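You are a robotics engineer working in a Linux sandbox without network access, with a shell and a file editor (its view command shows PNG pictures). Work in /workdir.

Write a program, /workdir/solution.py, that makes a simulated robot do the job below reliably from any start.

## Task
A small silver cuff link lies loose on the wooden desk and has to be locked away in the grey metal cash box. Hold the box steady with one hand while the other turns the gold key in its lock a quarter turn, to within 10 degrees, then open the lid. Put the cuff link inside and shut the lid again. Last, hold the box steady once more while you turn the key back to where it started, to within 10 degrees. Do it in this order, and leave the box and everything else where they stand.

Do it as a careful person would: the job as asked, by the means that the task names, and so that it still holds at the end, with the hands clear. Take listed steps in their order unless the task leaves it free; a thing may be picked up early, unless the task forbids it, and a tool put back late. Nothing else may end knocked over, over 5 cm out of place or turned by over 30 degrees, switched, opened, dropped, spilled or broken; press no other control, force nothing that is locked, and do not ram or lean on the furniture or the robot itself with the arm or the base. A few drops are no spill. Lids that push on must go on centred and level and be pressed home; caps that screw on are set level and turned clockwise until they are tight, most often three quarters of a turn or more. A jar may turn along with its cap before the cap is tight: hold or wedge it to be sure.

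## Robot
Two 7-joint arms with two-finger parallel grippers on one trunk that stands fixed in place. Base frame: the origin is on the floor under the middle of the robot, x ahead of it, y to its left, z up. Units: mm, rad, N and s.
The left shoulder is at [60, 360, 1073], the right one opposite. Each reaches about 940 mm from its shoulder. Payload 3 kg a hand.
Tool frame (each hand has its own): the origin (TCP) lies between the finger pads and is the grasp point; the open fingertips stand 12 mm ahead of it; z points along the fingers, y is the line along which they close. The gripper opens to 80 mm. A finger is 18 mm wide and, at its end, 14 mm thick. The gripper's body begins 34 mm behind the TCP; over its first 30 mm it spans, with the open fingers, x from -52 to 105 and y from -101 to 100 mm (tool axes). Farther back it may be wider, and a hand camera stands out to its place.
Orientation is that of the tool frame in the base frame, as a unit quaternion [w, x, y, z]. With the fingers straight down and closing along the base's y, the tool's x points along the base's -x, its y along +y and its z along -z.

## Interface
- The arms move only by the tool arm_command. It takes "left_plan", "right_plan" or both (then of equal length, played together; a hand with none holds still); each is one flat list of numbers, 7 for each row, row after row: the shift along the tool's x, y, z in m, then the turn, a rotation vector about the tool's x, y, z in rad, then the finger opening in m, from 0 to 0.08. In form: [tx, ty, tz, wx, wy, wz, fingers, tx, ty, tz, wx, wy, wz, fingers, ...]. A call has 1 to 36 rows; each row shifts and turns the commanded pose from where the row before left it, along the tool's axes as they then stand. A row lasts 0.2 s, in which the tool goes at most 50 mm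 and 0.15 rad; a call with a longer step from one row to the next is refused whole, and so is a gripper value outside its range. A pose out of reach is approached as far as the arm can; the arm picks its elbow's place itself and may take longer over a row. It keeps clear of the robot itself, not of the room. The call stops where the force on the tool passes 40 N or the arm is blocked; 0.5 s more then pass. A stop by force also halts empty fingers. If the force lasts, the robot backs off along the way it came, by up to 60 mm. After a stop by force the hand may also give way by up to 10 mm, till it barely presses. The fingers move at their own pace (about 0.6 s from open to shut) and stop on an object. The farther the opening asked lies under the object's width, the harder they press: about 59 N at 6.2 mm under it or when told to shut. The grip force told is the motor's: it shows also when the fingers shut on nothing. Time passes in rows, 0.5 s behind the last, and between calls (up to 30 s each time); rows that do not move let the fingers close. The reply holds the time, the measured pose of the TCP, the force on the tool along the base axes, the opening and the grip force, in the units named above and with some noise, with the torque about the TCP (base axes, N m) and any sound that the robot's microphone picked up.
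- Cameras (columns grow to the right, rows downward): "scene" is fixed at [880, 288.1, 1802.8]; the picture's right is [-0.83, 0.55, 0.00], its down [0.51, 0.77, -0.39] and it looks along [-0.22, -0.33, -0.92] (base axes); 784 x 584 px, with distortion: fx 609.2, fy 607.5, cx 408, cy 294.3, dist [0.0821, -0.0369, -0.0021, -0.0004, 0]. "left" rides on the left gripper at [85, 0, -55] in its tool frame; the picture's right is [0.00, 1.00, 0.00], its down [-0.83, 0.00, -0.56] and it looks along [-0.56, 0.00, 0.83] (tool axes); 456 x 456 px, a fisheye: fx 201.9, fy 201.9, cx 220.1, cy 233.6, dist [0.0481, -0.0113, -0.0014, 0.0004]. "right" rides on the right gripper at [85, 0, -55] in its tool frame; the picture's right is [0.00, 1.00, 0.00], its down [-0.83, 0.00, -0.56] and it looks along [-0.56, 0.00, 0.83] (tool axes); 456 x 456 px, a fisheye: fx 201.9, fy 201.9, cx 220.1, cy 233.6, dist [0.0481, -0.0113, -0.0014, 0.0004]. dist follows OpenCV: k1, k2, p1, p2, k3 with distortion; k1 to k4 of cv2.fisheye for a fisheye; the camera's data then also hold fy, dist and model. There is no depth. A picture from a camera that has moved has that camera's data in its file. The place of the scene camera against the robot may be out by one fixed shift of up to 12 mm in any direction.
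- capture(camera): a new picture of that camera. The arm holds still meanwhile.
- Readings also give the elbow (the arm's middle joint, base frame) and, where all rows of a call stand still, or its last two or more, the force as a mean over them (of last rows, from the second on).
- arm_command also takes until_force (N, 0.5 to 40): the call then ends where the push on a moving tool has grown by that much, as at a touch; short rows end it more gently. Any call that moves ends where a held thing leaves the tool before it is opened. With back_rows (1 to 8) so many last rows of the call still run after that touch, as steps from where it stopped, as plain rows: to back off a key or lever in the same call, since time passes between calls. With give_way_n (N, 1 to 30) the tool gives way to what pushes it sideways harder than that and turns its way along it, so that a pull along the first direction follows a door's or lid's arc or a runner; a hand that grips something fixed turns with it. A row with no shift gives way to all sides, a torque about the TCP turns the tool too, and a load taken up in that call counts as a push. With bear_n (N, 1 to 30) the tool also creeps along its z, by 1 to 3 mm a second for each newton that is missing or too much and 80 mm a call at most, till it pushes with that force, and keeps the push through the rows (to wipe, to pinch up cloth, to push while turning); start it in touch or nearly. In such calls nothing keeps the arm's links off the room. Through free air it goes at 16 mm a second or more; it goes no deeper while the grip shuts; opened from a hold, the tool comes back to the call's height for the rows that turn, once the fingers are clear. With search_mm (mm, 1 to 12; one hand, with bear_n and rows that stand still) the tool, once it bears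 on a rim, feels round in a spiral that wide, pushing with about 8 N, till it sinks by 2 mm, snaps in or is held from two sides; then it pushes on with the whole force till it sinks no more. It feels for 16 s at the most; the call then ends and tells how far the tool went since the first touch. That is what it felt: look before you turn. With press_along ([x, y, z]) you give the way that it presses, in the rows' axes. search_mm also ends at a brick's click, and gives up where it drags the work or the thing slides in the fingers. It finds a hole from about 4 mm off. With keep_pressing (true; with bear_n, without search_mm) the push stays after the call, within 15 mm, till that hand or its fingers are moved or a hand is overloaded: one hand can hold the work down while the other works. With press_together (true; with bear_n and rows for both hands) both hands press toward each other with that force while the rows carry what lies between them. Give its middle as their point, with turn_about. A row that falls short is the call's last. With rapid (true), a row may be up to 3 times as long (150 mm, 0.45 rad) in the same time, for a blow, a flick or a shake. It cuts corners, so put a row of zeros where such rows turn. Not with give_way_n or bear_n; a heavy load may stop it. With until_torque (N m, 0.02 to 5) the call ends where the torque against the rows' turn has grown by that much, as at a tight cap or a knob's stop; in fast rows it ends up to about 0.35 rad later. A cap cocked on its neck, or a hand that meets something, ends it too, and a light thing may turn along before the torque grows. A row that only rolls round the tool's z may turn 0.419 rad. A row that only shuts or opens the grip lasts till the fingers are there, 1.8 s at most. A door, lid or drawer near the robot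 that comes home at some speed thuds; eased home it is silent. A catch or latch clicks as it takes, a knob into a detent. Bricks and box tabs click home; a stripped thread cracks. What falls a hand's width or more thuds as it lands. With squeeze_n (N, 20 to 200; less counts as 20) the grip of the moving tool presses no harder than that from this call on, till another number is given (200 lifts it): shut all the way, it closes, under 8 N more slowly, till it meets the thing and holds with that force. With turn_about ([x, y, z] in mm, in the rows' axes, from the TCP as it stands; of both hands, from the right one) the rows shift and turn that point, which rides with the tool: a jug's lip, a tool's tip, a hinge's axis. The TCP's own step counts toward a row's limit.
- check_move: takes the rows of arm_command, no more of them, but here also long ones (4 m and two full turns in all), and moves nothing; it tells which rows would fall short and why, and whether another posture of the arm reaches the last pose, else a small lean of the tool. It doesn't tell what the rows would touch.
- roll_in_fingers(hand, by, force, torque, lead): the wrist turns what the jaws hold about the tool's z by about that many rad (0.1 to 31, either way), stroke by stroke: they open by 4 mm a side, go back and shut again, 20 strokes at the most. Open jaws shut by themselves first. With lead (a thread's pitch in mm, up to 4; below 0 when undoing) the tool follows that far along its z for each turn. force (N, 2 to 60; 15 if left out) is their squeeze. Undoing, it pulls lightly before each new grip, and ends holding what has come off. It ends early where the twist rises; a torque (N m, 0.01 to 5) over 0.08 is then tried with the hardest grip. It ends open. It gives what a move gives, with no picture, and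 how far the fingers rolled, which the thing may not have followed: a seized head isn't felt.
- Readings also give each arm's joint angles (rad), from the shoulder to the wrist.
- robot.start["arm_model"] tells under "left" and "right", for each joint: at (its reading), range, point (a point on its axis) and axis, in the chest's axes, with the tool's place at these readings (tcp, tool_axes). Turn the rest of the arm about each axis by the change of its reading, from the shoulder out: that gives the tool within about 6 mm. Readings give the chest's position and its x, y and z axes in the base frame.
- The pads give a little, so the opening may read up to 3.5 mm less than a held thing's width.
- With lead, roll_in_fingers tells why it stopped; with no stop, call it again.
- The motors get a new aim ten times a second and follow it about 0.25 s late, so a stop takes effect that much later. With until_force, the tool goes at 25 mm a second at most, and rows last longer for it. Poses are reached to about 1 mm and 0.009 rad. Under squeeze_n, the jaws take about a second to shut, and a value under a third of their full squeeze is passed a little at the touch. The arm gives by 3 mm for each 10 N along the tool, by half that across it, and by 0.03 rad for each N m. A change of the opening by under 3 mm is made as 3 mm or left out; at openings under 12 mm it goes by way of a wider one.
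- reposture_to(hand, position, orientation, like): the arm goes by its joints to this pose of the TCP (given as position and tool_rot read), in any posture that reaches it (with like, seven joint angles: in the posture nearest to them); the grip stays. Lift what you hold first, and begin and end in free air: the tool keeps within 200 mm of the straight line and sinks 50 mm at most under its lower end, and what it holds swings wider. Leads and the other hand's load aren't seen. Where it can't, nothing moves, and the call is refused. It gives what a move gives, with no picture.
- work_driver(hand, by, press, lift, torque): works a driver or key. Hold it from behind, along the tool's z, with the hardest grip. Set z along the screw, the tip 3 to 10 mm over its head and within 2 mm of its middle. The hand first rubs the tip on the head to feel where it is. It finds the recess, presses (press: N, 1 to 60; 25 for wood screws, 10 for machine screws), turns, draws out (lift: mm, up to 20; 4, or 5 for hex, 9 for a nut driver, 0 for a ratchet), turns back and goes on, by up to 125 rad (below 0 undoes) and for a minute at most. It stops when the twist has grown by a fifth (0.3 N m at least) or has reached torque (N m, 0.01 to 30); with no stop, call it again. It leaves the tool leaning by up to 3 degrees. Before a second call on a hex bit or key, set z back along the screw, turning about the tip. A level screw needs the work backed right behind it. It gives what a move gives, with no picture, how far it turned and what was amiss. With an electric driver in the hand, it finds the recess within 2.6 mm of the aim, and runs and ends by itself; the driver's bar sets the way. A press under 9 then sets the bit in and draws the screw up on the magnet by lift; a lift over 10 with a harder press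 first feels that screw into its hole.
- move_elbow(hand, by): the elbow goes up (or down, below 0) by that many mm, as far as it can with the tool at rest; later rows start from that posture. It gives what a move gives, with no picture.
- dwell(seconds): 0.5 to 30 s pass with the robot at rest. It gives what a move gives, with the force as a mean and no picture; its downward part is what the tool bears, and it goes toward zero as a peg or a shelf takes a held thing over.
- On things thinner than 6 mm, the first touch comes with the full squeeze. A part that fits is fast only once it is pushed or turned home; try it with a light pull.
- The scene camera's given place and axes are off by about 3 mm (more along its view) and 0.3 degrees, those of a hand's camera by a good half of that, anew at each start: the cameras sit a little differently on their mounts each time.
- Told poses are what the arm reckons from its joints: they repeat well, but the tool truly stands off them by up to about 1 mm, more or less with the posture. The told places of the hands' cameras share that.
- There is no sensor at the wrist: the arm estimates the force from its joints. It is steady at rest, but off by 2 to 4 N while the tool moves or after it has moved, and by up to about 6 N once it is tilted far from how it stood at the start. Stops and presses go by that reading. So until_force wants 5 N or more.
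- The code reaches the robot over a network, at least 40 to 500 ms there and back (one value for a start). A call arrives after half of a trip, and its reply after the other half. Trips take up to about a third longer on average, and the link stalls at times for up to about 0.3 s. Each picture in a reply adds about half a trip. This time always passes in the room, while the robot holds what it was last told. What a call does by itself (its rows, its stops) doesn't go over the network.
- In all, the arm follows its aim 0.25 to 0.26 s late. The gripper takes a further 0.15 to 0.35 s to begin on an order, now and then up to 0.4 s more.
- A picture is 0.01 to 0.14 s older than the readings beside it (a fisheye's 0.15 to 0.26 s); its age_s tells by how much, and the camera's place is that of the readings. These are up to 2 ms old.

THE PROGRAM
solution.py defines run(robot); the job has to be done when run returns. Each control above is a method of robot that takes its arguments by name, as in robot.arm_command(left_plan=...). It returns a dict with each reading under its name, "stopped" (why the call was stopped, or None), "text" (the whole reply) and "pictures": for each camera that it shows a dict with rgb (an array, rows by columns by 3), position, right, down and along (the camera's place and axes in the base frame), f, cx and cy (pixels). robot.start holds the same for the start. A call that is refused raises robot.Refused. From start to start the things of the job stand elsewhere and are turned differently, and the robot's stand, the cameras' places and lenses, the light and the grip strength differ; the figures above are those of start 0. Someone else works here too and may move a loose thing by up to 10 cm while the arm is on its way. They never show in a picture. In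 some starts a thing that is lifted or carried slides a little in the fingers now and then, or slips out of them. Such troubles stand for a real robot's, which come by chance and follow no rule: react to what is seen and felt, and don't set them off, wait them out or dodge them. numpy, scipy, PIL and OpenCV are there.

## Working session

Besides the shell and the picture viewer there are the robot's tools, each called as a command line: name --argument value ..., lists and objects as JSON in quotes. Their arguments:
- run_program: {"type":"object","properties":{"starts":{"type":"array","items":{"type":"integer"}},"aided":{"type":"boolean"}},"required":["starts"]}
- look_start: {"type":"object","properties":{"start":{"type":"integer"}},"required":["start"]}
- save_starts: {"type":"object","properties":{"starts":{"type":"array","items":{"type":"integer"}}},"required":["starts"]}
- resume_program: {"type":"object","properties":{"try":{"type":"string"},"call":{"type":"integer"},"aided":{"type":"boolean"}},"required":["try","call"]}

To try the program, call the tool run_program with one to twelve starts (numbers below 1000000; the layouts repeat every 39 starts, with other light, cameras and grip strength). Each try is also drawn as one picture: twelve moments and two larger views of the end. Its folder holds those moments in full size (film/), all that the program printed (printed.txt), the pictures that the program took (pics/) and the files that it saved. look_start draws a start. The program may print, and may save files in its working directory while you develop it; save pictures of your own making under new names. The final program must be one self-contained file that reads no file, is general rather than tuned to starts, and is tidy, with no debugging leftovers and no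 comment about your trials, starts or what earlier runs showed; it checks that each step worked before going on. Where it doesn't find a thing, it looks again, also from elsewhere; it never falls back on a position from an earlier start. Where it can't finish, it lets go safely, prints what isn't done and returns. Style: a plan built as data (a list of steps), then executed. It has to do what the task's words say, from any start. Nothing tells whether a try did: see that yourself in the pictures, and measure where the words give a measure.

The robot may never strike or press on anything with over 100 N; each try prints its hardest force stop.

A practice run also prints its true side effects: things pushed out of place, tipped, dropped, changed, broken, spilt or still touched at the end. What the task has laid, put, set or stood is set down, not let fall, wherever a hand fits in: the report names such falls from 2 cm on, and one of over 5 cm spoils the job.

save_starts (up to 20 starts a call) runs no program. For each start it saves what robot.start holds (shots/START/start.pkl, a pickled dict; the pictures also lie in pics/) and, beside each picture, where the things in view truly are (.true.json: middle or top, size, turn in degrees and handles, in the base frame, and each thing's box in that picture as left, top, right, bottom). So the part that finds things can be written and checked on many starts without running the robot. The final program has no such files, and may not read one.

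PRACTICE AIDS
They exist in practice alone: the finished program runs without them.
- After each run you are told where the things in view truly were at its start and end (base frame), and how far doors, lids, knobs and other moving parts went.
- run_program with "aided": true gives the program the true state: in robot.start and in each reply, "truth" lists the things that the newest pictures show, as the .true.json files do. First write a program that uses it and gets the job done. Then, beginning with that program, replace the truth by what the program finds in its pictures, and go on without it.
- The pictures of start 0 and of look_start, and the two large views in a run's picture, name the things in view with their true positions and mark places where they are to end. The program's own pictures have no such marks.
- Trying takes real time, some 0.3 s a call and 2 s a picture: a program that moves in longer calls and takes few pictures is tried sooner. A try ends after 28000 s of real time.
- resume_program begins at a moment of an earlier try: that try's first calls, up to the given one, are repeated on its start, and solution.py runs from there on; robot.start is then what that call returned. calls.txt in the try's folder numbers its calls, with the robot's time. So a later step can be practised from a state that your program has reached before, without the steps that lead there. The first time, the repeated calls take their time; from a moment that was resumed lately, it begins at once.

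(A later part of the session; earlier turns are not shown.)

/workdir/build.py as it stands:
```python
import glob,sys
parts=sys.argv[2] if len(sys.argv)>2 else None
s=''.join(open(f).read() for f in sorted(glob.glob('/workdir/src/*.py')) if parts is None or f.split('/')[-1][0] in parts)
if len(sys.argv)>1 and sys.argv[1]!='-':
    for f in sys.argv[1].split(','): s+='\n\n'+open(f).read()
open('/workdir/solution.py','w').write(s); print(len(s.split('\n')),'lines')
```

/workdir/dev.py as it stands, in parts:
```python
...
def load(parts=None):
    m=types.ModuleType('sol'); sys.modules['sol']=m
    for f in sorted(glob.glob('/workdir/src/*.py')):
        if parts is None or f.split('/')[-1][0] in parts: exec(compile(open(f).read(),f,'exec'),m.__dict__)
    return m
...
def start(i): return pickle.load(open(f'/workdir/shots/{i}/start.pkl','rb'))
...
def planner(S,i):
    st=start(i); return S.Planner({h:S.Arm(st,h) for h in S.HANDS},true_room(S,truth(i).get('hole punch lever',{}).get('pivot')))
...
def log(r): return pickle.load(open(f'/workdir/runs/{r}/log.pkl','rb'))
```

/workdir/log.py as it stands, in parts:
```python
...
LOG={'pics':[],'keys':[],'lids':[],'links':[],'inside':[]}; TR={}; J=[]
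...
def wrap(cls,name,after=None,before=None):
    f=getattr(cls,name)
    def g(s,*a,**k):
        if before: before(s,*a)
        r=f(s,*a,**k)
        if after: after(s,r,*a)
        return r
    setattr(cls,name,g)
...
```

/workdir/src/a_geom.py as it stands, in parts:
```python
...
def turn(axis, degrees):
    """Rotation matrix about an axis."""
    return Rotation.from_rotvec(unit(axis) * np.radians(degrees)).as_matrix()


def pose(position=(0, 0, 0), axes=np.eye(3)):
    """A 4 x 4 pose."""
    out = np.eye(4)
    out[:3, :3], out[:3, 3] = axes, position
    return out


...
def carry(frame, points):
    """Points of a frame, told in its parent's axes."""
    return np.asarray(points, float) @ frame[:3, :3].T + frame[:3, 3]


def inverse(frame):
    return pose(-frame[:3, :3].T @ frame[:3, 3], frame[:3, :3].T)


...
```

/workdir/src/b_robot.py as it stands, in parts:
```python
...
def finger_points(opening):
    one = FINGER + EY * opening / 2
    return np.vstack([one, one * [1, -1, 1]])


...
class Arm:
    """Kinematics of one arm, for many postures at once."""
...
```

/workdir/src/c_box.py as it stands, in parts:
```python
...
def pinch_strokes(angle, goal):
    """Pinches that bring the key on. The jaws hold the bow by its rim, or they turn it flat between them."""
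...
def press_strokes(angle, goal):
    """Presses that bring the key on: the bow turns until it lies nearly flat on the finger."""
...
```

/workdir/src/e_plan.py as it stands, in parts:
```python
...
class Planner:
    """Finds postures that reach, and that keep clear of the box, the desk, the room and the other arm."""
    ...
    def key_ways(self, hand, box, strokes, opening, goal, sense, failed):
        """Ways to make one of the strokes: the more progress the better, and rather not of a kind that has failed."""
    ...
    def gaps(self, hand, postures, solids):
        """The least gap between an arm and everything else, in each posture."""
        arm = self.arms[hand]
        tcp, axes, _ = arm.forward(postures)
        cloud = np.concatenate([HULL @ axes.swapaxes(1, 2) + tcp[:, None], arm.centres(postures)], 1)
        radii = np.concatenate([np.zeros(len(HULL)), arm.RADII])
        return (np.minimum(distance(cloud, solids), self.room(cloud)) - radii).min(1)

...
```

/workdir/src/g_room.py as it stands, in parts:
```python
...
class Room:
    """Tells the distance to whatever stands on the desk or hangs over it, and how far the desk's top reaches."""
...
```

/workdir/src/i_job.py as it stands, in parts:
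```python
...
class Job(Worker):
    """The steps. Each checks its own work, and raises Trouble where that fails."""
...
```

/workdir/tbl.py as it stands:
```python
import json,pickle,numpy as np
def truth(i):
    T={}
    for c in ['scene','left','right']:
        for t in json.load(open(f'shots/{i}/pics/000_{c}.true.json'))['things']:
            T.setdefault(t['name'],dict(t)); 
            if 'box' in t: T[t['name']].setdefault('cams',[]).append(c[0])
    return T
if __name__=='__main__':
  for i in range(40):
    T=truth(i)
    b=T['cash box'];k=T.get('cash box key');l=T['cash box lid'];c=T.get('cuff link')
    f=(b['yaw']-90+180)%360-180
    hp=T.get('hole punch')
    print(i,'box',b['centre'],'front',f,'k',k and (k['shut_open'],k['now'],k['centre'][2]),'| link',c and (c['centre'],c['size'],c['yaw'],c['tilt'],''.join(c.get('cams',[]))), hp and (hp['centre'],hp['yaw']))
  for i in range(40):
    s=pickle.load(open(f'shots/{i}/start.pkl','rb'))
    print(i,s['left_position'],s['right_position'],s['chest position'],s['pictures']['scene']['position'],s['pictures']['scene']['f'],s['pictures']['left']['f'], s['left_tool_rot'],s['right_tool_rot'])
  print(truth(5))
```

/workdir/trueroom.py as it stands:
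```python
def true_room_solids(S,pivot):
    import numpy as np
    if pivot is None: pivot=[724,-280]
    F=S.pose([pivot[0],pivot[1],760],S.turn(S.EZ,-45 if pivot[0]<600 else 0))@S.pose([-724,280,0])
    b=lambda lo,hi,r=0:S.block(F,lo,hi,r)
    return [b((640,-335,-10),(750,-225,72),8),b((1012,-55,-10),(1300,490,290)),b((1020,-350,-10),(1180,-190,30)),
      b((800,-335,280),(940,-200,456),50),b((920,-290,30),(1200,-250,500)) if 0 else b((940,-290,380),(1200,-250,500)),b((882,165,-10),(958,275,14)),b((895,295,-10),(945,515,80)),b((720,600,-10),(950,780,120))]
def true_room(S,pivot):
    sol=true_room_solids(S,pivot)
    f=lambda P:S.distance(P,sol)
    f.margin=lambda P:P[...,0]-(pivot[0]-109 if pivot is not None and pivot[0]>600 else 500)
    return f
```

run_program --starts '[4,7,2,6,11,18,25,32]' --aided true

```text
start 4: the program ran to its end; ended at 737 s after 501 calls; force stops 1, the hardest at 49 N; side effects: cash box was pushed out of place; cuff link was dropped, not set down; cuff link was let fall 6 cm into its place; picture: runs/028_start4/film.png
truly, at the start (base frame, mm): cash box middle [707.0, 129.0, 787.0], turned -81.0 degrees; cash box key middle [611.0, 114.0, 793.0], turned to 0.0 degrees (shut 0.0, open 90.0); cash box lid middle [705.0, 129.0, 837.0], turned to -0.0 degrees (shut 0.0, open 105.0); cuff link middle [625.0, 313.0, 768.0], turned -122.0 degrees; hole punch lever middle [685.0, -280.0, 818.0], turned to -0.0 degrees (shut 0.0, open 16.0); hole punch middle [695.0, -280.0, 779.0], turned -90.0 degrees
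truly, at the end (base frame, mm): cash box middle [760.0, 69.0, 787.0], turned -67.0 degrees; cash box key middle [670.0, 32.0, 793.0], turned to 90.0 degrees (shut 0.0, open 90.0); cash box lid middle [758.0, 68.0, 837.0], turned to -0.0 degrees (shut 0.0, open 105.0); cuff link middle [662.0, 185.0, 769.0], turned -157.0 degrees; hole punch lever middle [685.0, -280.0, 818.0], turned to -0.0 degrees (shut 0.0, open 16.0)
truly, parts that move: cash box key turns from 0 (shut) to 90 (open) degrees: 0 at the start, 0 to 90 on the way, 90 at the end; cash box lid turns from 0 (shut) to 105 (open) degrees: -0 at the start, -0 to -0 on the way, -0 at the end; hole punch lever turns from 0 (shut) to 16 (open) degrees: -0 at the start, -0 to -0 on the way, -0 at the end; adding machine plus key slides from 0 (shut) to 4 (open) mm: -0 at the start, -0 to -0 on the way, -0 at the end; adding machine minus key slides from 0 (shut) to 4 (open) mm: -0 at the start, -0 to -0 on the way, -0 at the end; adding machine times key slides from 0 (shut) to 4 (open) mm: -0 at the start, -0 to -0 on the way, -0 at the end; adding machine clear key slides from 0 (shut) to 4 (open) mm: -0 at the start, -0 to -0 on the way, -0 at the end; adding machine three key slides from 0 (shut) to 4 (open) mm: -0 at the start, -0 to -0 on the way, -0 at the end
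L5 18@-4,-1 13|L5 13@344,56 12|L3 22@1,-0|L3 4@273,183 2|L3|k1/0|h|rP20>25=25|w2|k22/25|rP20>30=30|w2|k29/30|h|rO149=49|k53/53|h|rE173=73|k77/78|h|rP-30>-10=97|w21|k90/90|[468s]|rT67 l|lid60/-0.0(24,-6,-5)|top94|L1 27@-0,-1|w18|Trying to put the cuff link in the box: the cuff link has slipped from the fingers
L3|L3 2@239,159|L3 4@293,85 4|L3 5@240,155 4|L3 5@226,88|L3 12@366,448 7|L3 2@41,518 2|lid39/-0.0(22,-75,-14)|Trying to put the cuff link in the box: the lid is not shut
lid60/-0.0(22,-75,-14)|Trying to put the cuff link in the box: the lid is not shut
lid39/-0.0(22,-75,-14)|Trying to put the cuff link in the box: the lid is not shut
lid63/-0.0(22,-75,-14)|Trying to put the cuff link in the box: the lid is not shut
lid39/-0.0(22,-75,-14)|Trying to put the cuff link in the box: the lid is not shut
[737s]|Not done: put the cuff link in the box; shut the lid; find the key again; turn the key back; clear the hands

start 7: the program ran to its end; ended at 627 s after 409 calls; force stops 0; side effects: none; picture: runs/028_start7/film.png
truly, at the start (base frame, mm): cash box middle [742.0, 19.0, 786.0], turned 167.0 degrees; cash box key middle [764.0, 115.0, 793.0], turned to 0.0 degrees (shut 0.0, open 90.0); cash box lid middle [742.0, 21.0, 836.0], turned to -0.0 degrees (shut 0.0, open 105.0); cuff link middle [639.0, 507.0, 768.0], turned 122.0 degrees; hole punch lever middle [685.0, -230.0, 818.0], turned to -0.0 degrees (shut 0.0, open 16.0); hole punch middle [695.0, -230.0, 779.0], turned -90.0 degrees
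truly, at the end (base frame, mm): cash box middle [740.0, 15.0, 787.0], turned 168.0 degrees; cash box key middle [760.0, 110.0, 793.0], turned to 0.0 degrees (shut 0.0, open 90.0); cash box lid middle [740.0, 17.0, 836.0], turned to -0.0 degrees (shut 0.0, open 105.0); hole punch lever middle [685.0, -230.0, 818.0], turned to -0.0 degrees (shut 0.0, open 16.0)
truly, parts that move: cash box key turns from 0 (shut) to 90 (open) degrees: 0 at the start, 0 to 90 on the way, 0 at the end; cash box lid turns from 0 (shut) to 105 (open) degrees: -0 at the start, -0 to 105 on the way, -0 at the end; hole punch lever turns from 0 (shut) to 16 (open) degrees: -0 at the start, -0 to -0 on the way, -0 at the end; adding machine plus key slides from 0 (shut) to 4 (open) mm: -0 at the start, -0 to -0 on the way, -0 at the end; adding machine minus key slides from 0 (shut) to 4 (open) mm: -0 at the start, -0 to -0 on the way, -0 at the end; adding machine times key slides from 0 (shut) to 4 (open) mm: -0 at the start, -0 to -0 on the way, -0 at the end; adding machine clear key slides from 0 (shut) to 4 (open) mm: -0 at the start, -0 to -0 on the way, -0 at the end; adding machine three key slides from 0 (shut) to 4 (open) mm: -0 at the start, -0 to -0 on the way, -0 at the end
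L5 49@-4,-3 14|L5 14@327,-90 11|L3 65@-2,0 2|kNone/0 s0.22|k0/0|h|lP-5>30=30|w3|k28/28|lO143=43|k45/48|h|lE165=66|k72/73|h|lE197=97|k88/90|[391s]|lT105 l|lid105/105.0(4,-1,-1)|top94|L1 40@0,6|w17|Trying to put the cuff link in the box: the cuff link has slipped from the fingers
L3 56@-1,-0 2|top94|L1 27@0,8|w17|lid0/-0.0(4,-1,-1)|[524s]|k87/90|h|lP30>-15=42|w19|k0/0|[627s]|The cuff link is locked away.

start 2: the program ran to its end; ended at 353 s after 244 calls; force stops 0; side effects: none; picture: runs/028_start2/film.png
truly, at the start (base frame, mm): cash box middle [848.0, -31.0, 786.0], turned -88.0 degrees; cash box key middle [750.0, -34.0, 793.0], turned to 0.0 degrees (shut 0.0, open 90.0); cash box lid middle [846.0, -31.0, 836.0], turned to -0.0 degrees (shut 0.0, open 105.0); cuff link middle [635.0, 232.0, 768.0], turned 163.0 degrees; hole punch lever middle [685.0, -280.0, 818.0], turned to -0.0 degrees (shut 0.0, open 16.0); hole punch middle [695.0, -280.0, 779.0], turned -90.0 degrees
truly, at the end (base frame, mm): cash box middle [848.0, -30.0, 787.0], turned -88.0 degrees; cash box key middle [750.0, -34.0, 793.0], turned to 74.5 degrees (shut 0.0, open 90.0); cash box lid middle [846.0, -31.0, 836.0], turned to -0.0 degrees (shut 0.0, open 105.0); cuff link middle [635.0, 232.0, 768.0], turned 163.0 degrees; hole punch lever middle [685.0, -280.0, 818.0], turned to -0.0 degrees (shut 0.0, open 16.0)
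truly, parts that move: cash box key turns from 0 (shut) to 90 (open) degrees: 0 at the start, 0 to 74.5 on the way, 74.5 at the end; cash box lid turns from 0 (shut) to 105 (open) degrees: -0 at the start, -0 to -0 on the way, -0 at the end; hole punch lever turns from 0 (shut) to 16 (open) degrees: -0 at the start, -0 to -0 on the way, -0 at the end; adding machine plus key slides from 0 (shut) to 4 (open) mm: -0 at the start, -0 to -0 on the way, -0 at the end; adding machine minus key slides from 0 (shut) to 4 (open) mm: -0 at the start, -0 to -0 on the way, -0 at the end; adding machine times key slides from 0 (shut) to 4 (open) mm: -0 at the start, -0 to -0 on the way, -0 at the end; adding machine clear key slides from 0 (shut) to 4 (open) mm: -0 at the start, -0 to -0 on the way, -0 at the end; top drawer slides from 0 (shut) to 315 (open) mm: 0 at the start, 0 to 0 on the way, 0 at the end
L5 47@-6,-2 9|L5 16@-4,-8 14|L3 36@-1,-1|k0/0|h|lP20>20=20|w2|k22/20|h|lO132=32|k37/38|h|rE169=70|k73/74|Trying to turn the key a quarter turn: no arm reaches the key
Trying to turn the key a quarter turn: no arm reaches the key
Trying to turn the key a quarter turn: no arm reaches the key
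Trying to turn the key a quarter turn: no arm reaches the key
[335s]|[353s]|Not done: turn the key a quarter turn; open the lid; put the cuff link in the box; shut the lid; find the key again; turn the key back; clear the hands

start 6: the program ran to its end; ended at 453 s after 322 calls; force stops 1, the hardest at 43 N; side effects: hole punch was pushed out of place; cash box was pushed out of place; picture: runs/028_start6/film.png
truly, at the start (base frame, mm): cash box middle [723.0, 58.0, 786.0], turned 3.0 degrees; cash box key middle [728.0, -40.0, 793.0], turned to 0.0 degrees (shut 0.0, open 90.0); cash box lid middle [723.0, 56.0, 836.0], turned to -0.0 degrees (shut 0.0, open 105.0); cuff link middle [697.0, 232.0, 768.0], turned -27.0 degrees; hole punch lever middle [685.0, -230.0, 818.0], turned to -0.0 degrees (shut 0.0, open 16.0); hole punch middle [695.0, -230.0, 779.0], turned -90.0 degrees; gift receipt card middle [760.0, 250.0, 760.0], turned -93.0 degrees; invoice card middle [760.0, 395.0, 760.0], turned -86.0 degrees
truly, at the end (base frame, mm): cash box middle [774.0, -144.0, 787.0], turned -7.0 degrees; cash box key middle [763.0, -241.0, 793.0], turned to 66.5 degrees (shut 0.0, open 90.0); cash box lid middle [774.0, -146.0, 836.0], turned to -0.0 degrees (shut 0.0, open 105.0); cuff link middle [697.0, 232.0, 768.0], turned -27.0 degrees; hole punch lever middle [678.0, -310.0, 818.0], turned to -0.0 degrees (shut 0.0, open 16.0)
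truly, parts that move: cash box key turns from 0 (shut) to 90 (open) degrees: 0 at the start, 0 to 66.5 on the way, 66.5 at the end; cash box lid turns from 0 (shut) to 105 (open) degrees: -0 at the start, -0 to -0 on the way, -0 at the end; hole punch lever turns from 0 (shut) to 16 (open) degrees: -0 at the start, -0 to -0 on the way, -0 at the end; old cards drawer slides from 0 (shut) to 150 (open) mm: 0 at the start, 0 to 0 on the way, 0 at the end; spare drawer slides from 0 (shut) to 150 (open) mm: 0 at the start, 0 to 0 on the way, 0 at the end; pins drawer slides from 0 (shut) to 150 (open) mm: 0 at the start, 0 to 0 on the way, 0 at the end; thread drawer slides from 0 (shut) to 150 (open) mm: 0 at the start, 0 to 0 on the way, 0 at the end; lipsticks drawer slides from 0 (shut) to 150 (open) mm: 0 at the start, 0 to 0 on the way, 0 at the end
L5 42@-8,-4 12|L5 10@-6,-8 9|L3 35@-1,-2 4|k0/0|h|rP20>25=25|w2|Trying to turn the key a quarter turn: there is no free way for the right arm
k23/24|h|rO138=39|Trying to turn the key a quarter turn: the right hand was stopped: stopped in row 8 (left hand): the force on the tool passed its limit at 43 N (the readings are from after the stop); the commanded pose is now the measured one
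kNone/35 s0.08|kNone/35 s0.09|L5 45@-8,-5 11|L5 25@-9,-11 10|Trying to turn the key a quarter turn: no key was to be seen on the box
kNone/35 s0.23|k36/35|h|rE161=61|k70/66 s0.42|Trying to turn the key a quarter turn: no arm reaches the key
[426s]|[453s]|Not done: turn the key a quarter turn; open the lid; put the cuff link in the box; shut the lid; find the key again; turn the key back; clear the hands

start 11: the program ran to its end; ended at 857 s after 498 calls; force stops 0; side effects: none; picture: runs/028_start11/film.png
truly, at the start (base frame, mm): cash box middle [764.0, 24.0, 786.0], turned -178.0 degrees; cash box key middle [761.0, 122.0, 793.0], turned to 0.0 degrees (shut 0.0, open 90.0); cash box lid middle [764.0, 27.0, 836.0], turned to -0.0 degrees (shut 0.0, open 105.0); cuff link middle [696.0, 385.0, 768.0], turned 87.0 degrees; hole punch lever middle [685.0, -280.0, 818.0], turned to -0.0 degrees (shut 0.0, open 16.0); hole punch middle [695.0, -280.0, 779.0], turned -90.0 degrees
truly, at the end (base frame, mm): cash box middle [763.0, 24.0, 787.0], turned -178.0 degrees; cash box key middle [760.0, 121.0, 793.0], turned to 0.0 degrees (shut 0.0, open 90.0); cash box lid middle [763.0, 26.0, 836.0], turned to -0.0 degrees (shut 0.0, open 105.0); hole punch lever middle [685.0, -280.0, 818.0], turned to -0.0 degrees (shut 0.0, open 16.0)
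truly, parts that move: cash box key turns from 0 (shut) to 90 (open) degrees: 0 at the start, 0 to 90 on the way, 0 at the end; cash box lid turns from 0 (shut) to 105 (open) degrees: -0 at the start, -0 to 66.3 on the way, -0 at the end; hole punch lever turns from 0 (shut) to 16 (open) degrees: -0 at the start, -0 to -0 on the way, -0 at the end; adding machine plus key slides from 0 (shut) to 4 (open) mm: -0 at the start, -0 to -0 on the way, -0 at the end; adding machine minus key slides from 0 (shut) to 4 (open) mm: -0 at the start, -0 to -0 on the way, -0 at the end; adding machine times key slides from 0 (shut) to 4 (open) mm: -0 at the start, -0 to -0 on the way, -0 at the end; adding machine clear key slides from 0 (shut) to 4 (open) mm: -0 at the start, -0 to -0 on the way, -0 at the end; adding machine three key slides from 0 (shut) to 4 (open) mm: -0 at the start, -0 to -0 on the way, -0 at the end
L5 46@-4,-4 16|L5 14@-9,-19 14|L3 27@-1,-0 2|kNone/0 s0.21|k0/0|h|lP25>25=25|w2|k25/26|lO145=45|k41/42|h|lE156=57|k56/56|lE171=71|k70/70|Trying to turn the key a quarter turn: it found no way there; nothing moved
k68/70|h|lE183=83|k83/84|lP-25>-10=98|w21|k90/90|[625s]|rH67 l|w8|lid66/66.1|top94|L1 5@34,-42|Trying to put the cuff link in the box: the cuff link has gone from its place
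L3 53@-1,-2 3|top94|L1 51@-5,5|w16|lid0/-0.0|[746s]|k87/90|h|lP25>-25=37|w20|k0/0|[857s]|The cuff link is locked away.

start 18: the program ran to its end; ended at 526 s after 336 calls; force stops 0; side effects: none; picture: runs/028_start18/film.png
truly, at the start (base frame, mm): cash box middle [895.0, -44.0, 786.0], turned -162.0 degrees; cash box key middle [865.0, 49.0, 793.0], turned to 0.0 degrees (shut 0.0, open 90.0); cash box lid middle [894.0, -42.0, 836.0], turned to -0.0 degrees (shut 0.0, open 105.0); cuff link middle [695.0, 121.0, 768.0], turned -44.0 degrees; hole punch lever middle [735.0, -280.0, 818.0], turned to -0.0 degrees (shut 0.0, open 16.0); hole punch middle [745.0, -280.0, 779.0], turned -90.0 degrees
truly, at the end (base frame, mm): cash box middle [896.0, -49.0, 787.0], turned -162.0 degrees; cash box key middle [865.0, 44.0, 793.0], turned to 87.9 degrees (shut 0.0, open 90.0); cash box lid middle [937.0, -172.0, 894.0], turned to 105.0 degrees (shut 0.0, open 105.0); cuff link middle [695.0, 121.0, 768.0], turned -44.0 degrees
truly, parts that move: cash box key turns from 0 (shut) to 90 (open) degrees: 0 at the start, 0 to 87.9 on the way, 87.9 at the end; cash box lid turns from 0 (shut) to 105 (open) degrees: -0 at the start, -0 to 105 on the way, 105 at the end; hole punch lever turns from 0 (shut) to 16 (open) degrees: -0 at the start, -0 to -0 on the way, -0 at the end; top drawer slides from 0 (shut) to 315 (open) mm: 0 at the start, 0 to 0 on the way, 0 at the end; old cards drawer slides from 0 (shut) to 150 (open) mm: 0 at the start, 0 to 0 on the way, 0 at the end; spare drawer slides from 0 (shut) to 150 (open) mm: 0 at the start, 0 to 0 on the way, 0 at the end; thread drawer slides from 0 (shut) to 150 (open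) mm: 0 at the start, 0 to 0 on the way, 0 at the end; blocks drawer slides from 0 (shut) to 150 (open) mm: 0 at the start, 0 to 0 on the way, 0 at the end
L5 57@-4,1 12|L5 31@-7,-6 16|L3 43@-0,-1 2|k0/0|h|lP10>20=20|w2|k20/20|lO140=40|k45/48|lO155=55|k66/65|h|lE181=81|k86/88|[373s]|rH105 r|w8|Trying to open the lid: there is no free way for the right arm
w8|lid0/-0.0|rH105 r|w8|Trying to open the lid: there is no free way for the right arm
w8|lid0/-0.0|rH105 r|w8|Trying to open the lid: there is no free way for the right arm
[526s]|Not done: open the lid; put the cuff link in the box; shut the lid; find the key again; turn the key back; clear the hands

start 25: the program ran to its end; ended at 582 s after 367 calls; force stops 1, the hardest at 40 N; side effects: none; picture: runs/028_start25/film.png
truly, at the start (base frame, mm): cash box middle [657.0, -197.0, 787.0], turned -121.0 degrees; cash box key middle [573.0, -147.0, 793.0], turned to 0.0 degrees (shut 0.0, open 90.0); cash box lid middle [655.0, -196.0, 837.0], turned to -0.0 degrees (shut 0.0, open 105.0); cuff link middle [795.0, 22.0, 768.0], turned 70.0 degrees; hole punch lever middle [428.0, -399.0, 818.0], turned to -0.0 degrees (shut 0.0, open 16.0); hole punch middle [435.0, -407.0, 779.0], turned -135.0 degrees
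truly, at the end (base frame, mm): cash box middle [670.0, -207.0, 787.0], turned -120.0 degrees; cash box key middle [586.0, -159.0, 793.0], turned to 90.0 degrees (shut 0.0, open 90.0); cash box lid middle [668.0, -206.0, 837.0], turned to -0.0 degrees (shut 0.0, open 105.0); cuff link middle [650.0, -113.0, 773.0], turned 99.0 degrees; hole punch lever middle [428.0, -399.0, 818.0], turned to -0.0 degrees (shut 0.0, open 16.0); hole punch middle [435.0, -407.0, 779.0], turned -135.0 degrees
truly, parts that move: cash box key turns from 0 (shut) to 90 (open) degrees: 0 at the start, 0 to 90 on the way, 90 at the end; cash box lid turns from 0 (shut) to 105 (open) degrees: -0 at the start, -0 to 64.3 on the way, -0 at the end; hole punch lever turns from 0 (shut) to 16 (open) degrees: -0 at the start, -0 to -0 on the way, -0 at the end; adding machine plus key slides from 0 (shut) to 4 (open) mm: -0 at the start, -0 to -0 on the way, -0 at the end; adding machine minus key slides from 0 (shut) to 4 (open) mm: -0 at the start, -0 to -0 on the way, -0 at the end; adding machine times key slides from 0 (shut) to 4 (open) mm: -0 at the start, -0 to -0 on the way, -0 at the end; slides drawer slides from 0 (shut) to 150 (open) mm: 0 at the start, 0 to 0 on the way, 0 at the end; top drawer slides from 0 (shut) to 315 (open) mm: 0 at the start, 0 to 0 on the way, 0 at the end
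L5 35@-7,-1 8|L5 33@-7,-5 14|L3 48@-1,0 2|k1/0|h|lP10>30=30|w2|k29/29|h|lO154=55|k43/44(-3,0,-0)|h|lE163=64|k61/61|lE181=81|k62/62|lE177=77|k79/77|h|lP-30>-10=99|w21|k90/90(-3,-1,1)|[480s]|rT67 l|lid69/64.3(15,-4,-0)|top94|L1 60@-8,5|w17|lid33/-0.0(14,-4,-0)|Trying to shut the lid: the lid is not shut
lid33/-0.0(14,-4,-0)|Trying to shut the lid: the lid is not shut
lid33/-0.0(14,-4,-0)|Trying to shut the lid: the lid is not shut
[580s]|[582s]|Not done: shut the lid; find the key again; turn the key back; clear the hands

start 32: the program ran to its end; ended at 619 s after 382 calls; force stops 0; side effects: none; picture: runs/028_start32/film.png
truly, at the start (base frame, mm): cash box middle [664.0, 6.0, 787.0], turned -61.0 degrees; cash box key middle [579.0, -41.0, 793.0], turned to 0.0 degrees (shut 0.0, open 90.0); cash box lid middle [662.0, 5.0, 837.0], turned to -0.0 degrees (shut 0.0, open 105.0); cuff link middle [638.0, 443.0, 768.0], turned 63.0 degrees; hole punch lever middle [635.0, -280.0, 818.0], turned to -0.0 degrees (shut 0.0, open 16.0); gift receipt card middle [710.0, 200.0, 760.0], turned -93.0 degrees; invoice card middle [710.0, 345.0, 760.0], turned -86.0 degrees
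truly, at the end (base frame, mm): cash box middle [692.0, -5.0, 787.0], turned -60.0 degrees; cash box key middle [608.0, -54.0, 793.0], turned to 90.0 degrees (shut 0.0, open 90.0); cash box lid middle [690.0, -6.0, 836.0], turned to -0.0 degrees (shut 0.0, open 105.0); hole punch lever middle [635.0, -280.0, 818.0], turned to -0.0 degrees (shut 0.0, open 16.0)
truly, parts that move: cash box key turns from 0 (shut) to 90 (open) degrees: 0 at the start, 0 to 90 on the way, 90 at the end; cash box lid turns from 0 (shut) to 105 (open) degrees: -0 at the start, -0 to 105 on the way, -0 at the end; hole punch lever turns from 0 (shut) to 16 (open) degrees: -0 at the start, -0 to -0 on the way, -0 at the end; adding machine plus key slides from 0 (shut) to 4 (open) mm: -0 at the start, -0 to -0 on the way, -0 at the end; adding machine minus key slides from 0 (shut) to 4 (open) mm: -0 at the start, -0 to -0 on the way, -0 at the end; adding machine times key slides from 0 (shut) to 4 (open) mm: -0 at the start, -0 to -0 on the way, -0 at the end; adding machine clear key slides from 0 (shut) to 4 (open) mm: -0 at the start, -0 to -0 on the way, -0 at the end; adding machine three key slides from 0 (shut) to 4 (open) mm: -0 at the start, -0 to -0 on the way, -0 at the end
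L5 61@-5,-6 27|L5 28@401,-765 12|L3 59@-2,-0 3|k1/0|h|rP-5>20=20|w3|k19/18(-4,0,0)|h|rP30>30=30|w2|k31/30 s0.42(-4,0,-0)|h|rE156=56|k61/61(-3,2,-0)|h|Trying to turn the key a quarter turn: there is no free way for the right arm
k62/61|h|Trying to turn the key a quarter turn: there is no free way for the right arm
k62/61|h|rP-30>-20=72|w21|k75/72 s0.37(-3,1,-0)|rP-30>-10=95|w21|k90/90(-3,1,0)|[503s]|lT105 l|lid105/105.0(16,-0,4)|top94|L1 44@-3,-1|w17|lid36/-0.0(15,-23,-1)|Trying to shut the lid: the lid is not shut
lid36/-0.0(15,-23,-1)|Trying to shut the lid: the lid is not shut
lid36/-0.0(15,-23,-1)|Trying to shut the lid: the lid is not shut
[617s]|[619s]|Not done: shut the lid; find the key again; turn the key back; clear the hands
```

```bash
cd /workdir
head -c 600 runs/028_start6/calls.txt; echo; awk '{print substr($0,1,110)}' runs/028_start6/calls.txt | sed -n '95,135p' | cut -c1-60 | tr '\n' ';'
```

```text
1 1.2 s arm_command
2 3.5 s reposture_to
3 4.7 s arm_command
4 6.7 s reposture_to
5 7.7 s arm_command
6 8.5 s arm_command
7 8.5 s capture
8 9.7 s arm_command
9 10.5 s arm_command
10 10.6 s capture
11 11.8 s arm_command
12 12.5 s arm_command
13 12.6 s capture
14 13.8 s arm_command
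15 14.6 s arm_command
16 14.6 s capture
17 15.6 s arm_command
18 16.4 s arm_command
19 16.5 s capture
20 22.5 s arm_command
21 23.2 s arm_command
22 23.3 s capture
23 24.5 s arm_command
24 25.3 s arm_command
25 25.4 s capture
26 26.6 s arm_command
27 27.3 s arm_command
28 27.4 s capture
29 28.6 s arm_command
30 29.4 s
95 129.0 s arm_command;96 130.2 s arm_command;97 132.3 s arm_command;98 134.6 s reposture_to;99 136.3 s reposture_to;100 138.5 s reposture_to;101 140.3 s reposture_to;102 142.0 s reposture_to;103 143.6 s reposture_to;104 144.4 s arm_command;105 144.4 s capture;106 146.7 s reposture_to;107 148.4 s reposture_to;108 149.2 s arm_command;109 149.3 s capture;110 152.2 s arm_command;111 157.3 s reposture_to;112 159.2 s reposture_to;113 161.1 s reposture_to;114 163.8 s reposture_to;115 165.8 s reposture_to;116 168.3 s arm_command;117 170.2 s arm_command;118 171.2 s arm_command;119 172.0 s arm_command;120 172.7 s arm_command;121 175.1 s reposture_to;122 177.1 s reposture_to;123 179.3 s reposture_to;124 180.3 s arm_command;125 181.3 s arm_command;126 182.0 s arm_command;127 184.2 s arm_command;128 186.3 s arm_command;129 187.2 s arm_command;130 188.2 s arm_command;131 189.2 s arm_command;132 190.1 s arm_command;133 191.1 s arm_command;134 192.1 s arm_command;135 193.0 s arm_command;
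```

View /workdir/runs/028_start6/film.png

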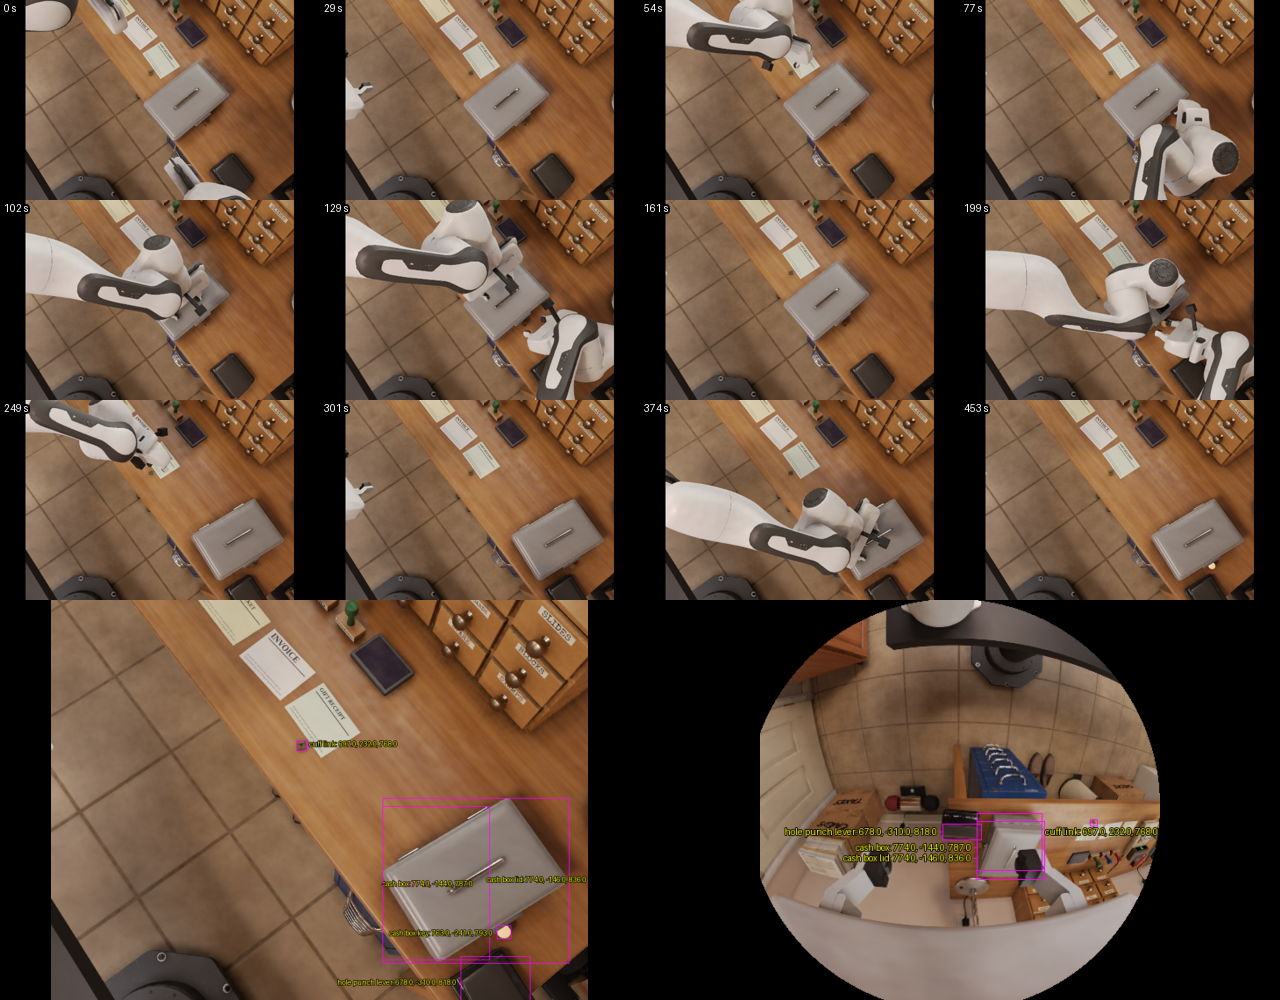

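```bash
cd /workdir; sed -n '136,185p' runs/028_start6/calls.txt | awk '{printf "%s:%s%s ",$1,$2,substr($4,1,1)}'; echo; ls runs/028_start6/pics | head -70 | tr '\n' ' ' | sed 's/\.png//g; s/[0-9]*_[a-z]*\.json//g'; cat p_r.py embed.py
```

```text
136:194.0a 137:194.8a 138:195.7a 139:196.7a 140:197.7a 141:198.4a 142:199.2a 143:199.9a 144:202.3a 145:203.1a 146:203.8a 147:205.0a 148:206.6a 149:207.8a 150:209.9a 151:211.1a 152:213.2a 153:215.6r 154:217.7r 155:219.3r 156:221.1r 157:222.8r 158:224.5r 159:226.3r 160:227.1a 161:227.1c 162:229.4r 163:231.1r 164:231.9a 165:231.9c 166:235.2a 167:237.7r 168:239.6r 169:241.4r 170:243.4r 171:245.3r 172:247.2r 173:249.1r 174:249.9a 175:250.0c 176:252.2r 177:253.8r 178:255.5r 179:257.4r 180:258.1a 181:258.2c 182:261.4a 183:263.4r 184:265.4r 185:266.6a 
 000_left  000_right  000_scene  008_left  011_left  015_left  018_left  021_left  025_right  028_right  031_right  035_right  038_right  039_scene  049_left  054_left  057_left  067_right  072_right  126_right  130_right  190_right  194_right  206_left  212_left  223_left  226_left  229_left  233_left  236_left  239_right  242_right  245_right  249_right  252_right def run(robot):
    job=restore(robot); H=job.hands; job.lid=0
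    w,job.place,a=job.planner.lid_and_link(job.box,['left','right'])
    def st(s,r=None,*a): s=job; robot.capture(camera='scene'); H.rest('right',1); print(berr(job),tv(job,'cash box lid'),H.force('left').round(),H.joints('left').round(1),H.tool('left')[:3,3].round(),r)
    job.approach(w); st(0)
    for p in w.path[1:]:
        st(0,H.move('left',[p],6))
    job.lid=a; wrap(Hands,'reposture',st); job.seen_lid(['left'])
import sys,pickle,base64,zlib,numpy as np
L=pickle.load(open(f'/workdir/runs/{sys.argv[1]}/log.pkl','rb'))
p=L['points']; p=np.int16(p[(p[:,2]>780)&(p[:,0]<1350)&(p[:,2]<1500)].round())
j={k:(v.tolist() if isinstance(v,np.ndarray) else {a:b.tolist() for a,b in v.items()} if isinstance(v,dict) else float(v)) for k,v in L['job'].items()}
open('emb.py','w').write(f'''import base64,zlib
def restore(robot):
    job=Job(robot); j={j!r}
    job.box=np.array(j['box']); job.mounts={{k:np.array(v) for k,v in j['mounts'].items()}}; job.scene_shift=np.array(j['scene_shift']); job.key=j['key']; job.lid=j['lid']
    job.planner.room=Room(np.frombuffer(zlib.decompress(base64.b64decode("{base64.b64encode(zlib.compress(p.tobytes())).decode()}")),np.int16).reshape(-1,3).astype(float))
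    return job
''')
```

```bash
cd /workdir; cat >> log.py <<'E'
LOG['trace']=[]; LOG['routes']=[]
class Spy:
    def __init__(s,r): s.r=r
    def __getattr__(s,n):
        f=getattr(s.r,n)
        if n not in('arm_command','reposture_to','capture'): return f
        def g(**k):
            import sys
            o=f(**k); who=[]; fr=sys._getframe(1)
            while fr:
                if fr.f_code.co_name not in('g','send','<genexpr>','<listcomp>'): who.append(fr.f_code.co_name)
                fr=fr.f_back
            LOG['trace'].append(dict(call=n,who=who[:4],hand=k.get('hand') or k.get('camera') or ('left' if 'left_plan' in k else 'right'),like=k.get('like'),**{a:b for a,b in o.items() if a not in('pictures','text')}))
            return o
        return g
_ji=Job.__init__
def _jinit(s,robot): _ji(s,Spy(robot))
Job.__init__=_jinit
wrap(Planner,'route',lambda s,r,*a:r is None and LOG['routes'].append(a))
E
cat >> dev.py <<'E'
def job_planner(S,r):
    L=log(r); i=int(r.split('start')[1])%39; st=start(i)
    if 'arms' in L: st=L['arms']
    return S.Planner({h:S.Arm(st,h) for h in S.HANDS},S.Room(L['points'].astype(float))),L
def moves(r,lo=0,hi=9999,least=1.5):
    "calls in which the true box moved or a stop came"
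    last=None
    for n,e in enumerate(log(r)['trace'],1):
        T={t['name']:t for t in e.get('truth',[])}; b=T.get('cash box')
        if b is None or 'left_position' not in e: continue
        p=np.array([*b['centre'][:2],2*b['yaw']]); d=0*p if last is None else p-last; last=p
        if lo<=n<=hi and (np.abs(d).max()>=least or e.get('stopped') and 'limit' in e['stopped']):
            print(n,e['hand'][0],'<'.join(e['who'][:3]),'d',(d/[1,1,2]).astype(int).tolist(),'lid',T.get('cash box lid',{}).get('now'),'F',*[np.round(e[h+'_contact_force']).astype(int).tolist() for h in('left','right')],(e.get('stopped') or '')[:30])
E
echo "LOG['arms']=None" >> log.py; sed -i "s/def _jinit(s,robot): _ji(s,Spy(robot))/def _jinit(s,robot): _ji(s,Spy(robot)); LOG['arms']={k:v for k,v in robot.start.items() if k!='pictures'}/" log.py
python3 - <<'E'
from dev import *
S=load(); P,L=job_planner(S,'028_start2'); B=L['job']['box']
for a in (73,76,84):
  for h in S.HANDS:
    for k in ((S.pinch_strokes(a,90),34),(S.press_strokes(a,90),80)):
        w=P.key_ways(h,B,*k,90,1,[]); print(a,h,len(k[0]),len(w),[(x.detail.rolls,round(x.cost,1)) for x in w[:2]],end=' | ')
  print()
P2=planner(S,2); print([len(P2.key_ways(h,B,S.pinch_strokes(73,90),34,90,1,[])) for h in S.HANDS])
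E
python3 build.py log.py
```

```text
73 left 396 97 [((-30, -5, 30, -1), np.float64(3.4)), ((-30, -5, 20, -1), np.float64(3.5))] | 73 left 5176 49 [(None, np.float64(4.0)), (None, np.float64(4.1))] | 73 right 396 51 [((-35, -10, 20, -1), np.float64(3.2)), ((-30, -5, 20, -1), np.float64(3.5))] | 73 right 5176 62 [(None, np.float64(2.7)), (None, np.float64(2.9))] | 
76 left 330 91 [((-30, -10, 30, -1), np.float64(3.0)), ((-30, -10, 20, -1), np.float64(3.1))] | 76 left 5472 50 [(None, np.float64(3.4)), (None, np.float64(3.5))] | 76 right 330 49 [((-30, -10, 20, -1), np.float64(2.2)), ((-35, -15, 20, -1), np.float64(2.7))] | 76 right 5472 69 [(None, np.float64(2.0)), (None, np.float64(2.1))] | 
84 left 330 137 [((-30, -20, 20, -1), np.float64(1.9)), ((-30, -15, 20, -1), np.float64(1.9))] | 84 left 5840 92 [(None, np.float64(2.8)), (None, np.float64(2.9))] | 84 right 330 48 [((-30, -20, 20, -1), np.float64(0.9)), ((-30, -15, 20, -1), np.float64(0.9))] | 84 right 5840 111 [(None, np.float64(1.4)), (None, np.float64(1.5))] | 
[97, 99]
1629 lines
```

run_program --starts '[6,4]' --aided true

```text
start 6: the program ran to its end; ended at 899 s after 560 calls; force stops 0; side effects: desk lamp was pushed out of place; picture: runs/029_start6/film.png
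truly, at the start (base frame, mm): cash box middle [723.0, 58.0, 786.0], turned 3.0 degrees; cash box key middle [728.0, -40.0, 793.0], turned to 0.0 degrees (shut 0.0, open 90.0); cash box lid middle [723.0, 56.0, 836.0], turned to -0.0 degrees (shut 0.0, open 105.0); cuff link middle [697.0, 232.0, 768.0], turned -27.0 degrees; hole punch lever middle [685.0, -230.0, 818.0], turned to -0.0 degrees (shut 0.0, open 16.0); hole punch middle [695.0, -230.0, 779.0], turned -90.0 degrees; gift receipt card middle [760.0, 250.0, 760.0], turned -93.0 degrees; invoice card middle [760.0, 395.0, 760.0], turned -86.0 degrees
truly, at the end (base frame, mm): cash box middle [722.0, 59.0, 787.0], turned 3.0 degrees; cash box key middle [727.0, -39.0, 793.0], turned to 61.4 degrees (shut 0.0, open 90.0); cash box lid middle [723.0, 56.0, 836.0], turned to -0.0 degrees (shut 0.0, open 105.0); hole punch lever middle [685.0, -230.0, 818.0], turned to -0.0 degrees (shut 0.0, open 16.0)
truly, parts that move: cash box key turns from 0 (shut) to 90 (open) degrees: 0 at the start, 0 to 90 on the way, 61.4 at the end; cash box lid turns from 0 (shut) to 105 (open) degrees: -0 at the start, -0 to 105 on the way, -0 at the end; hole punch lever turns from 0 (shut) to 16 (open) degrees: -0 at the start, -0 to -0 on the way, -0 at the end; old cards drawer slides from 0 (shut) to 150 (open) mm: 0 at the start, 0 to 0 on the way, 0 at the end; spare drawer slides from 0 (shut) to 150 (open) mm: 0 at the start, 0 to 0 on the way, 0 at the end; pins drawer slides from 0 (shut) to 150 (open) mm: 0 at the start, 0 to 0 on the way, 0 at the end; lipsticks drawer slides from 0 (shut) to 150 (open) mm: 0 at the start, 0 to 0 on the way, 0 at the end; thread drawer slides from 0 (shut) to 150 (open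) mm: 0 at the start, 0 to 0 on the way, 0 at the end
L5 40@-8,-3 10|L5 10@-6,-9 9|L3 34@-1,-2 4|k0/0|h|rP20>25=25|w2|Trying to turn the key a quarter turn: there is no free way for the right arm
k25/24|h|rO135=35|k45/44|h|rE170=70|k72/72 s0.38|h|rE197=98|k90/90|[409s]|lH105 l|top75|L1 34@-0,1|w17|L3 72@-2,0|w7|lid96/105.0|top264|L1 69@-1,-2|w16|Trying to shut the lid: there is no free way for the left arm
w8|lid0/-0.0|[577s]|k82/90|h|Trying to turn the key back: there is no free way for the right arm
k90/90|h|Trying to turn the key back: there is no free way for the right arm
k90/90|h|rE160=80|k74/75|rO129=48|k62/61|Trying to turn the key back: there is no free way for the right arm
k59/61|h|Trying to turn the key back: there is no free way for the right arm
[898s]|Not done: turn the key back; clear the hands

start 4: the program ran to its end; ended at 483 s after 324 calls; force stops 0; side effects: none; picture: runs/029_start4/film.png
truly, at the start (base frame, mm): cash box middle [707.0, 129.0, 787.0], turned -81.0 degrees; cash box key middle [611.0, 114.0, 793.0], turned to 0.0 degrees (shut 0.0, open 90.0); cash box lid middle [705.0, 129.0, 837.0], turned to -0.0 degrees (shut 0.0, open 105.0); cuff link middle [625.0, 313.0, 768.0], turned -122.0 degrees; hole punch lever middle [685.0, -280.0, 818.0], turned to -0.0 degrees (shut 0.0, open 16.0); hole punch middle [695.0, -280.0, 779.0], turned -90.0 degrees
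truly, at the end (base frame, mm): cash box middle [731.0, 135.0, 787.0], turned -74.0 degrees; cash box key middle [637.0, 108.0, 794.0], turned to 90.0 degrees (shut 0.0, open 90.0); cash box lid middle [729.0, 134.0, 837.0], turned to -0.0 degrees (shut 0.0, open 105.0); cuff link middle [625.0, 313.0, 768.0], turned -122.0 degrees; hole punch lever middle [685.0, -280.0, 818.0], turned to -0.0 degrees (shut 0.0, open 16.0)
truly, parts that move: cash box key turns from 0 (shut) to 90 (open) degrees: 0 at the start, 0 to 90 on the way, 90 at the end; cash box lid turns from 0 (shut) to 105 (open) degrees: -0 at the start, -0 to -0 on the way, -0 at the end; hole punch lever turns from 0 (shut) to 16 (open) degrees: -0 at the start, -0 to -0 on the way, -0 at the end; adding machine plus key slides from 0 (shut) to 4 (open) mm: -0 at the start, -0 to -0 on the way, -0 at the end; adding machine minus key slides from 0 (shut) to 4 (open) mm: -0 at the start, -0 to -0 on the way, -0 at the end; adding machine times key slides from 0 (shut) to 4 (open) mm: -0 at the start, -0 to -0 on the way, -0 at the end; adding machine clear key slides from 0 (shut) to 4 (open) mm: -0 at the start, -0 to -0 on the way, -0 at the end; adding machine three key slides from 0 (shut) to 4 (open) mm: -0 at the start, -0 to -0 on the way, -0 at the end
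L5 20@-3,-2 8|L5 12@321,33 12|L3 23@1,1|L3 2@294,52|L3 4@318,191|k0/0|h|rP20>25=25|w2|k22/24|h|rO142=43|k45/47|h|rE170=71|k75/76|rE195=95|k90/90|[406s]|rT67 l|lid27/-0.0(21,-4,-6)|Trying to open the lid: the lid did not come up
lid24/-0.0(21,-4,-6)|Trying to open the lid: the lid is not shut
lid72/-0.0(21,-4,-6)|Trying to open the lid: the lid is not shut
[483s]|Not done: open the lid; put the cuff link in the box; shut the lid; find the key again; turn the key back; clear the hands
```

```bash
cd /workdir; python3 - <<'E'
from dev import *
S=load()
moves('029_start4')
L=log('029_start4'); tr=L['trace']
for n,e in enumerate(tr,1):
    if any(w in('take_lid','open_lid') for w in e['who'][:3]) and 'right_position' in e and n<315:
        b=[t for t in e['truth'] if t['name']=='cash box'][0]; B=S.pose([*b['centre'][:2],760],S.turn(S.EZ,b['yaw']-90))
        w,*x=e['right_tool_rot']; T=S.inverse(B)@S.pose(e['right_position'],S.Rotation.from_quat([*x,w]).as_matrix())
        f=S.carry(T,S.finger_points(80)); low=f[f[:,2]<np.median(f[:,2])]
        print(n,e['who'][1:3],T[:3,3].round(),T[:3,2].round(2),'minX',low[low[:,0].argmin()].round(),np.round(e['right_contact_force']))
P,L=job_planner(S,'029_start6')
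for h,a,b,sol in L['routes']:
    print(h,P.gaps(h,np.array([a,b]),sol).round(),np.round(a,1),np.round(b,1))
print([t['name'] for t in L['trace'][-1]['truth']])
p=L['points']; q=p[(p[:,2]>1000)&(p[:,0]<1000)&(p[:,0]>600)&(p[:,1]<0)]; print(len(q),np.percentile(q,[2,98],axis=0).round())
E
```

```text
156 r move<nudge<press d [0, 0, 1] lid -0.0 F [3, -8, 29] [-7, 14, 12] 
294 r move<go<open_lid d [22, 2, 6] lid -0.0 F [2, -1, 2] [-2, 0, 1] 
292 ['go', 'take_lid'] [81. 24. 93.] [-0.89 -0.   -0.45] minX [88. 33. 52.] [-2. -0.  3.]
293 ['go', 'take_lid'] [77. 23. 89.] [-0.89 -0.   -0.45] minX [84. 32. 47.] [-5. -2.  2.]
294 ['go', 'open_lid'] [-30. 103. 228.] [-0.47  0.05 -0.88] minX [ -2.  90. 198.] [-2.  0.  1.]
300 ['a_lid', 'open_lid'] [-30. 103. 228.] [-0.47  0.05 -0.88] minX [ -1.  90. 199.] [-0.  1.  2.]
right [24. 23.] [0.1 1.2 0.2 0.9 0.6 1.4 1.7] [-0.   0.7  0.3  1.7  1.   0.6 -0.6]
left [29. 17.] [ 0.5  0.8 -0.1  1.4  0.1  0.9  1.5] [-0.5  1.   0.5  1.5  1.2  1.4 -0.8]
right [288.  18.] [ 0.1 -0.7 -0.   2.5 -0.   1.3  0.1] [ 0.1  1.2  0.3  0.9  0.4  1.4 -1.4]
right [287.  17.] [ 0.1 -0.7 -0.   2.5 -0.   1.3  0.1] [ 0.1  1.2  0.3  0.9  0.4  1.4 -1.4]
right [27. 18.] [ 0.1  0.7  0.3  1.6  0.3  0.6 -2.4] [ 0.1  1.2  0.3  0.9  0.4  1.4 -1.4]
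right [289.  18.] [ 0.1 -0.7 -0.   2.5 -0.   1.3  0.1] [ 0.1  1.1  0.2  1.1  0.5  1.2 -1.5]
['cash box', 'cash box key', 'cash box lid', 'hole punch lever']
1376 [[ 813. -287. 1056.]
 [ 941. -165. 1204.]]
```

```bash
cd /workdir; python3 - <<'E'
import cv2,glob,numpy as np
f=sorted(glob.glob('runs/029_start6/film/*')); print([x.split('/')[-1] for x in f])
ims=[cv2.resize(cv2.imread(x),(392,292)) for x in f if x.endswith('png')][:12]
cv2.imwrite('v/a.png',np.vstack([np.hstack(ims[k:k+4]) for k in (0,4,8)]))
E
```

```text
['00_0s.png', '01_44s.png', '02_80s.png', '03_117s.png', '04_170s.png', '05_236s.png', '06_291s.png', '07_403s.png', '08_549s.png', '09_672s.png', '10_787s.png', '11_899s.png']
```

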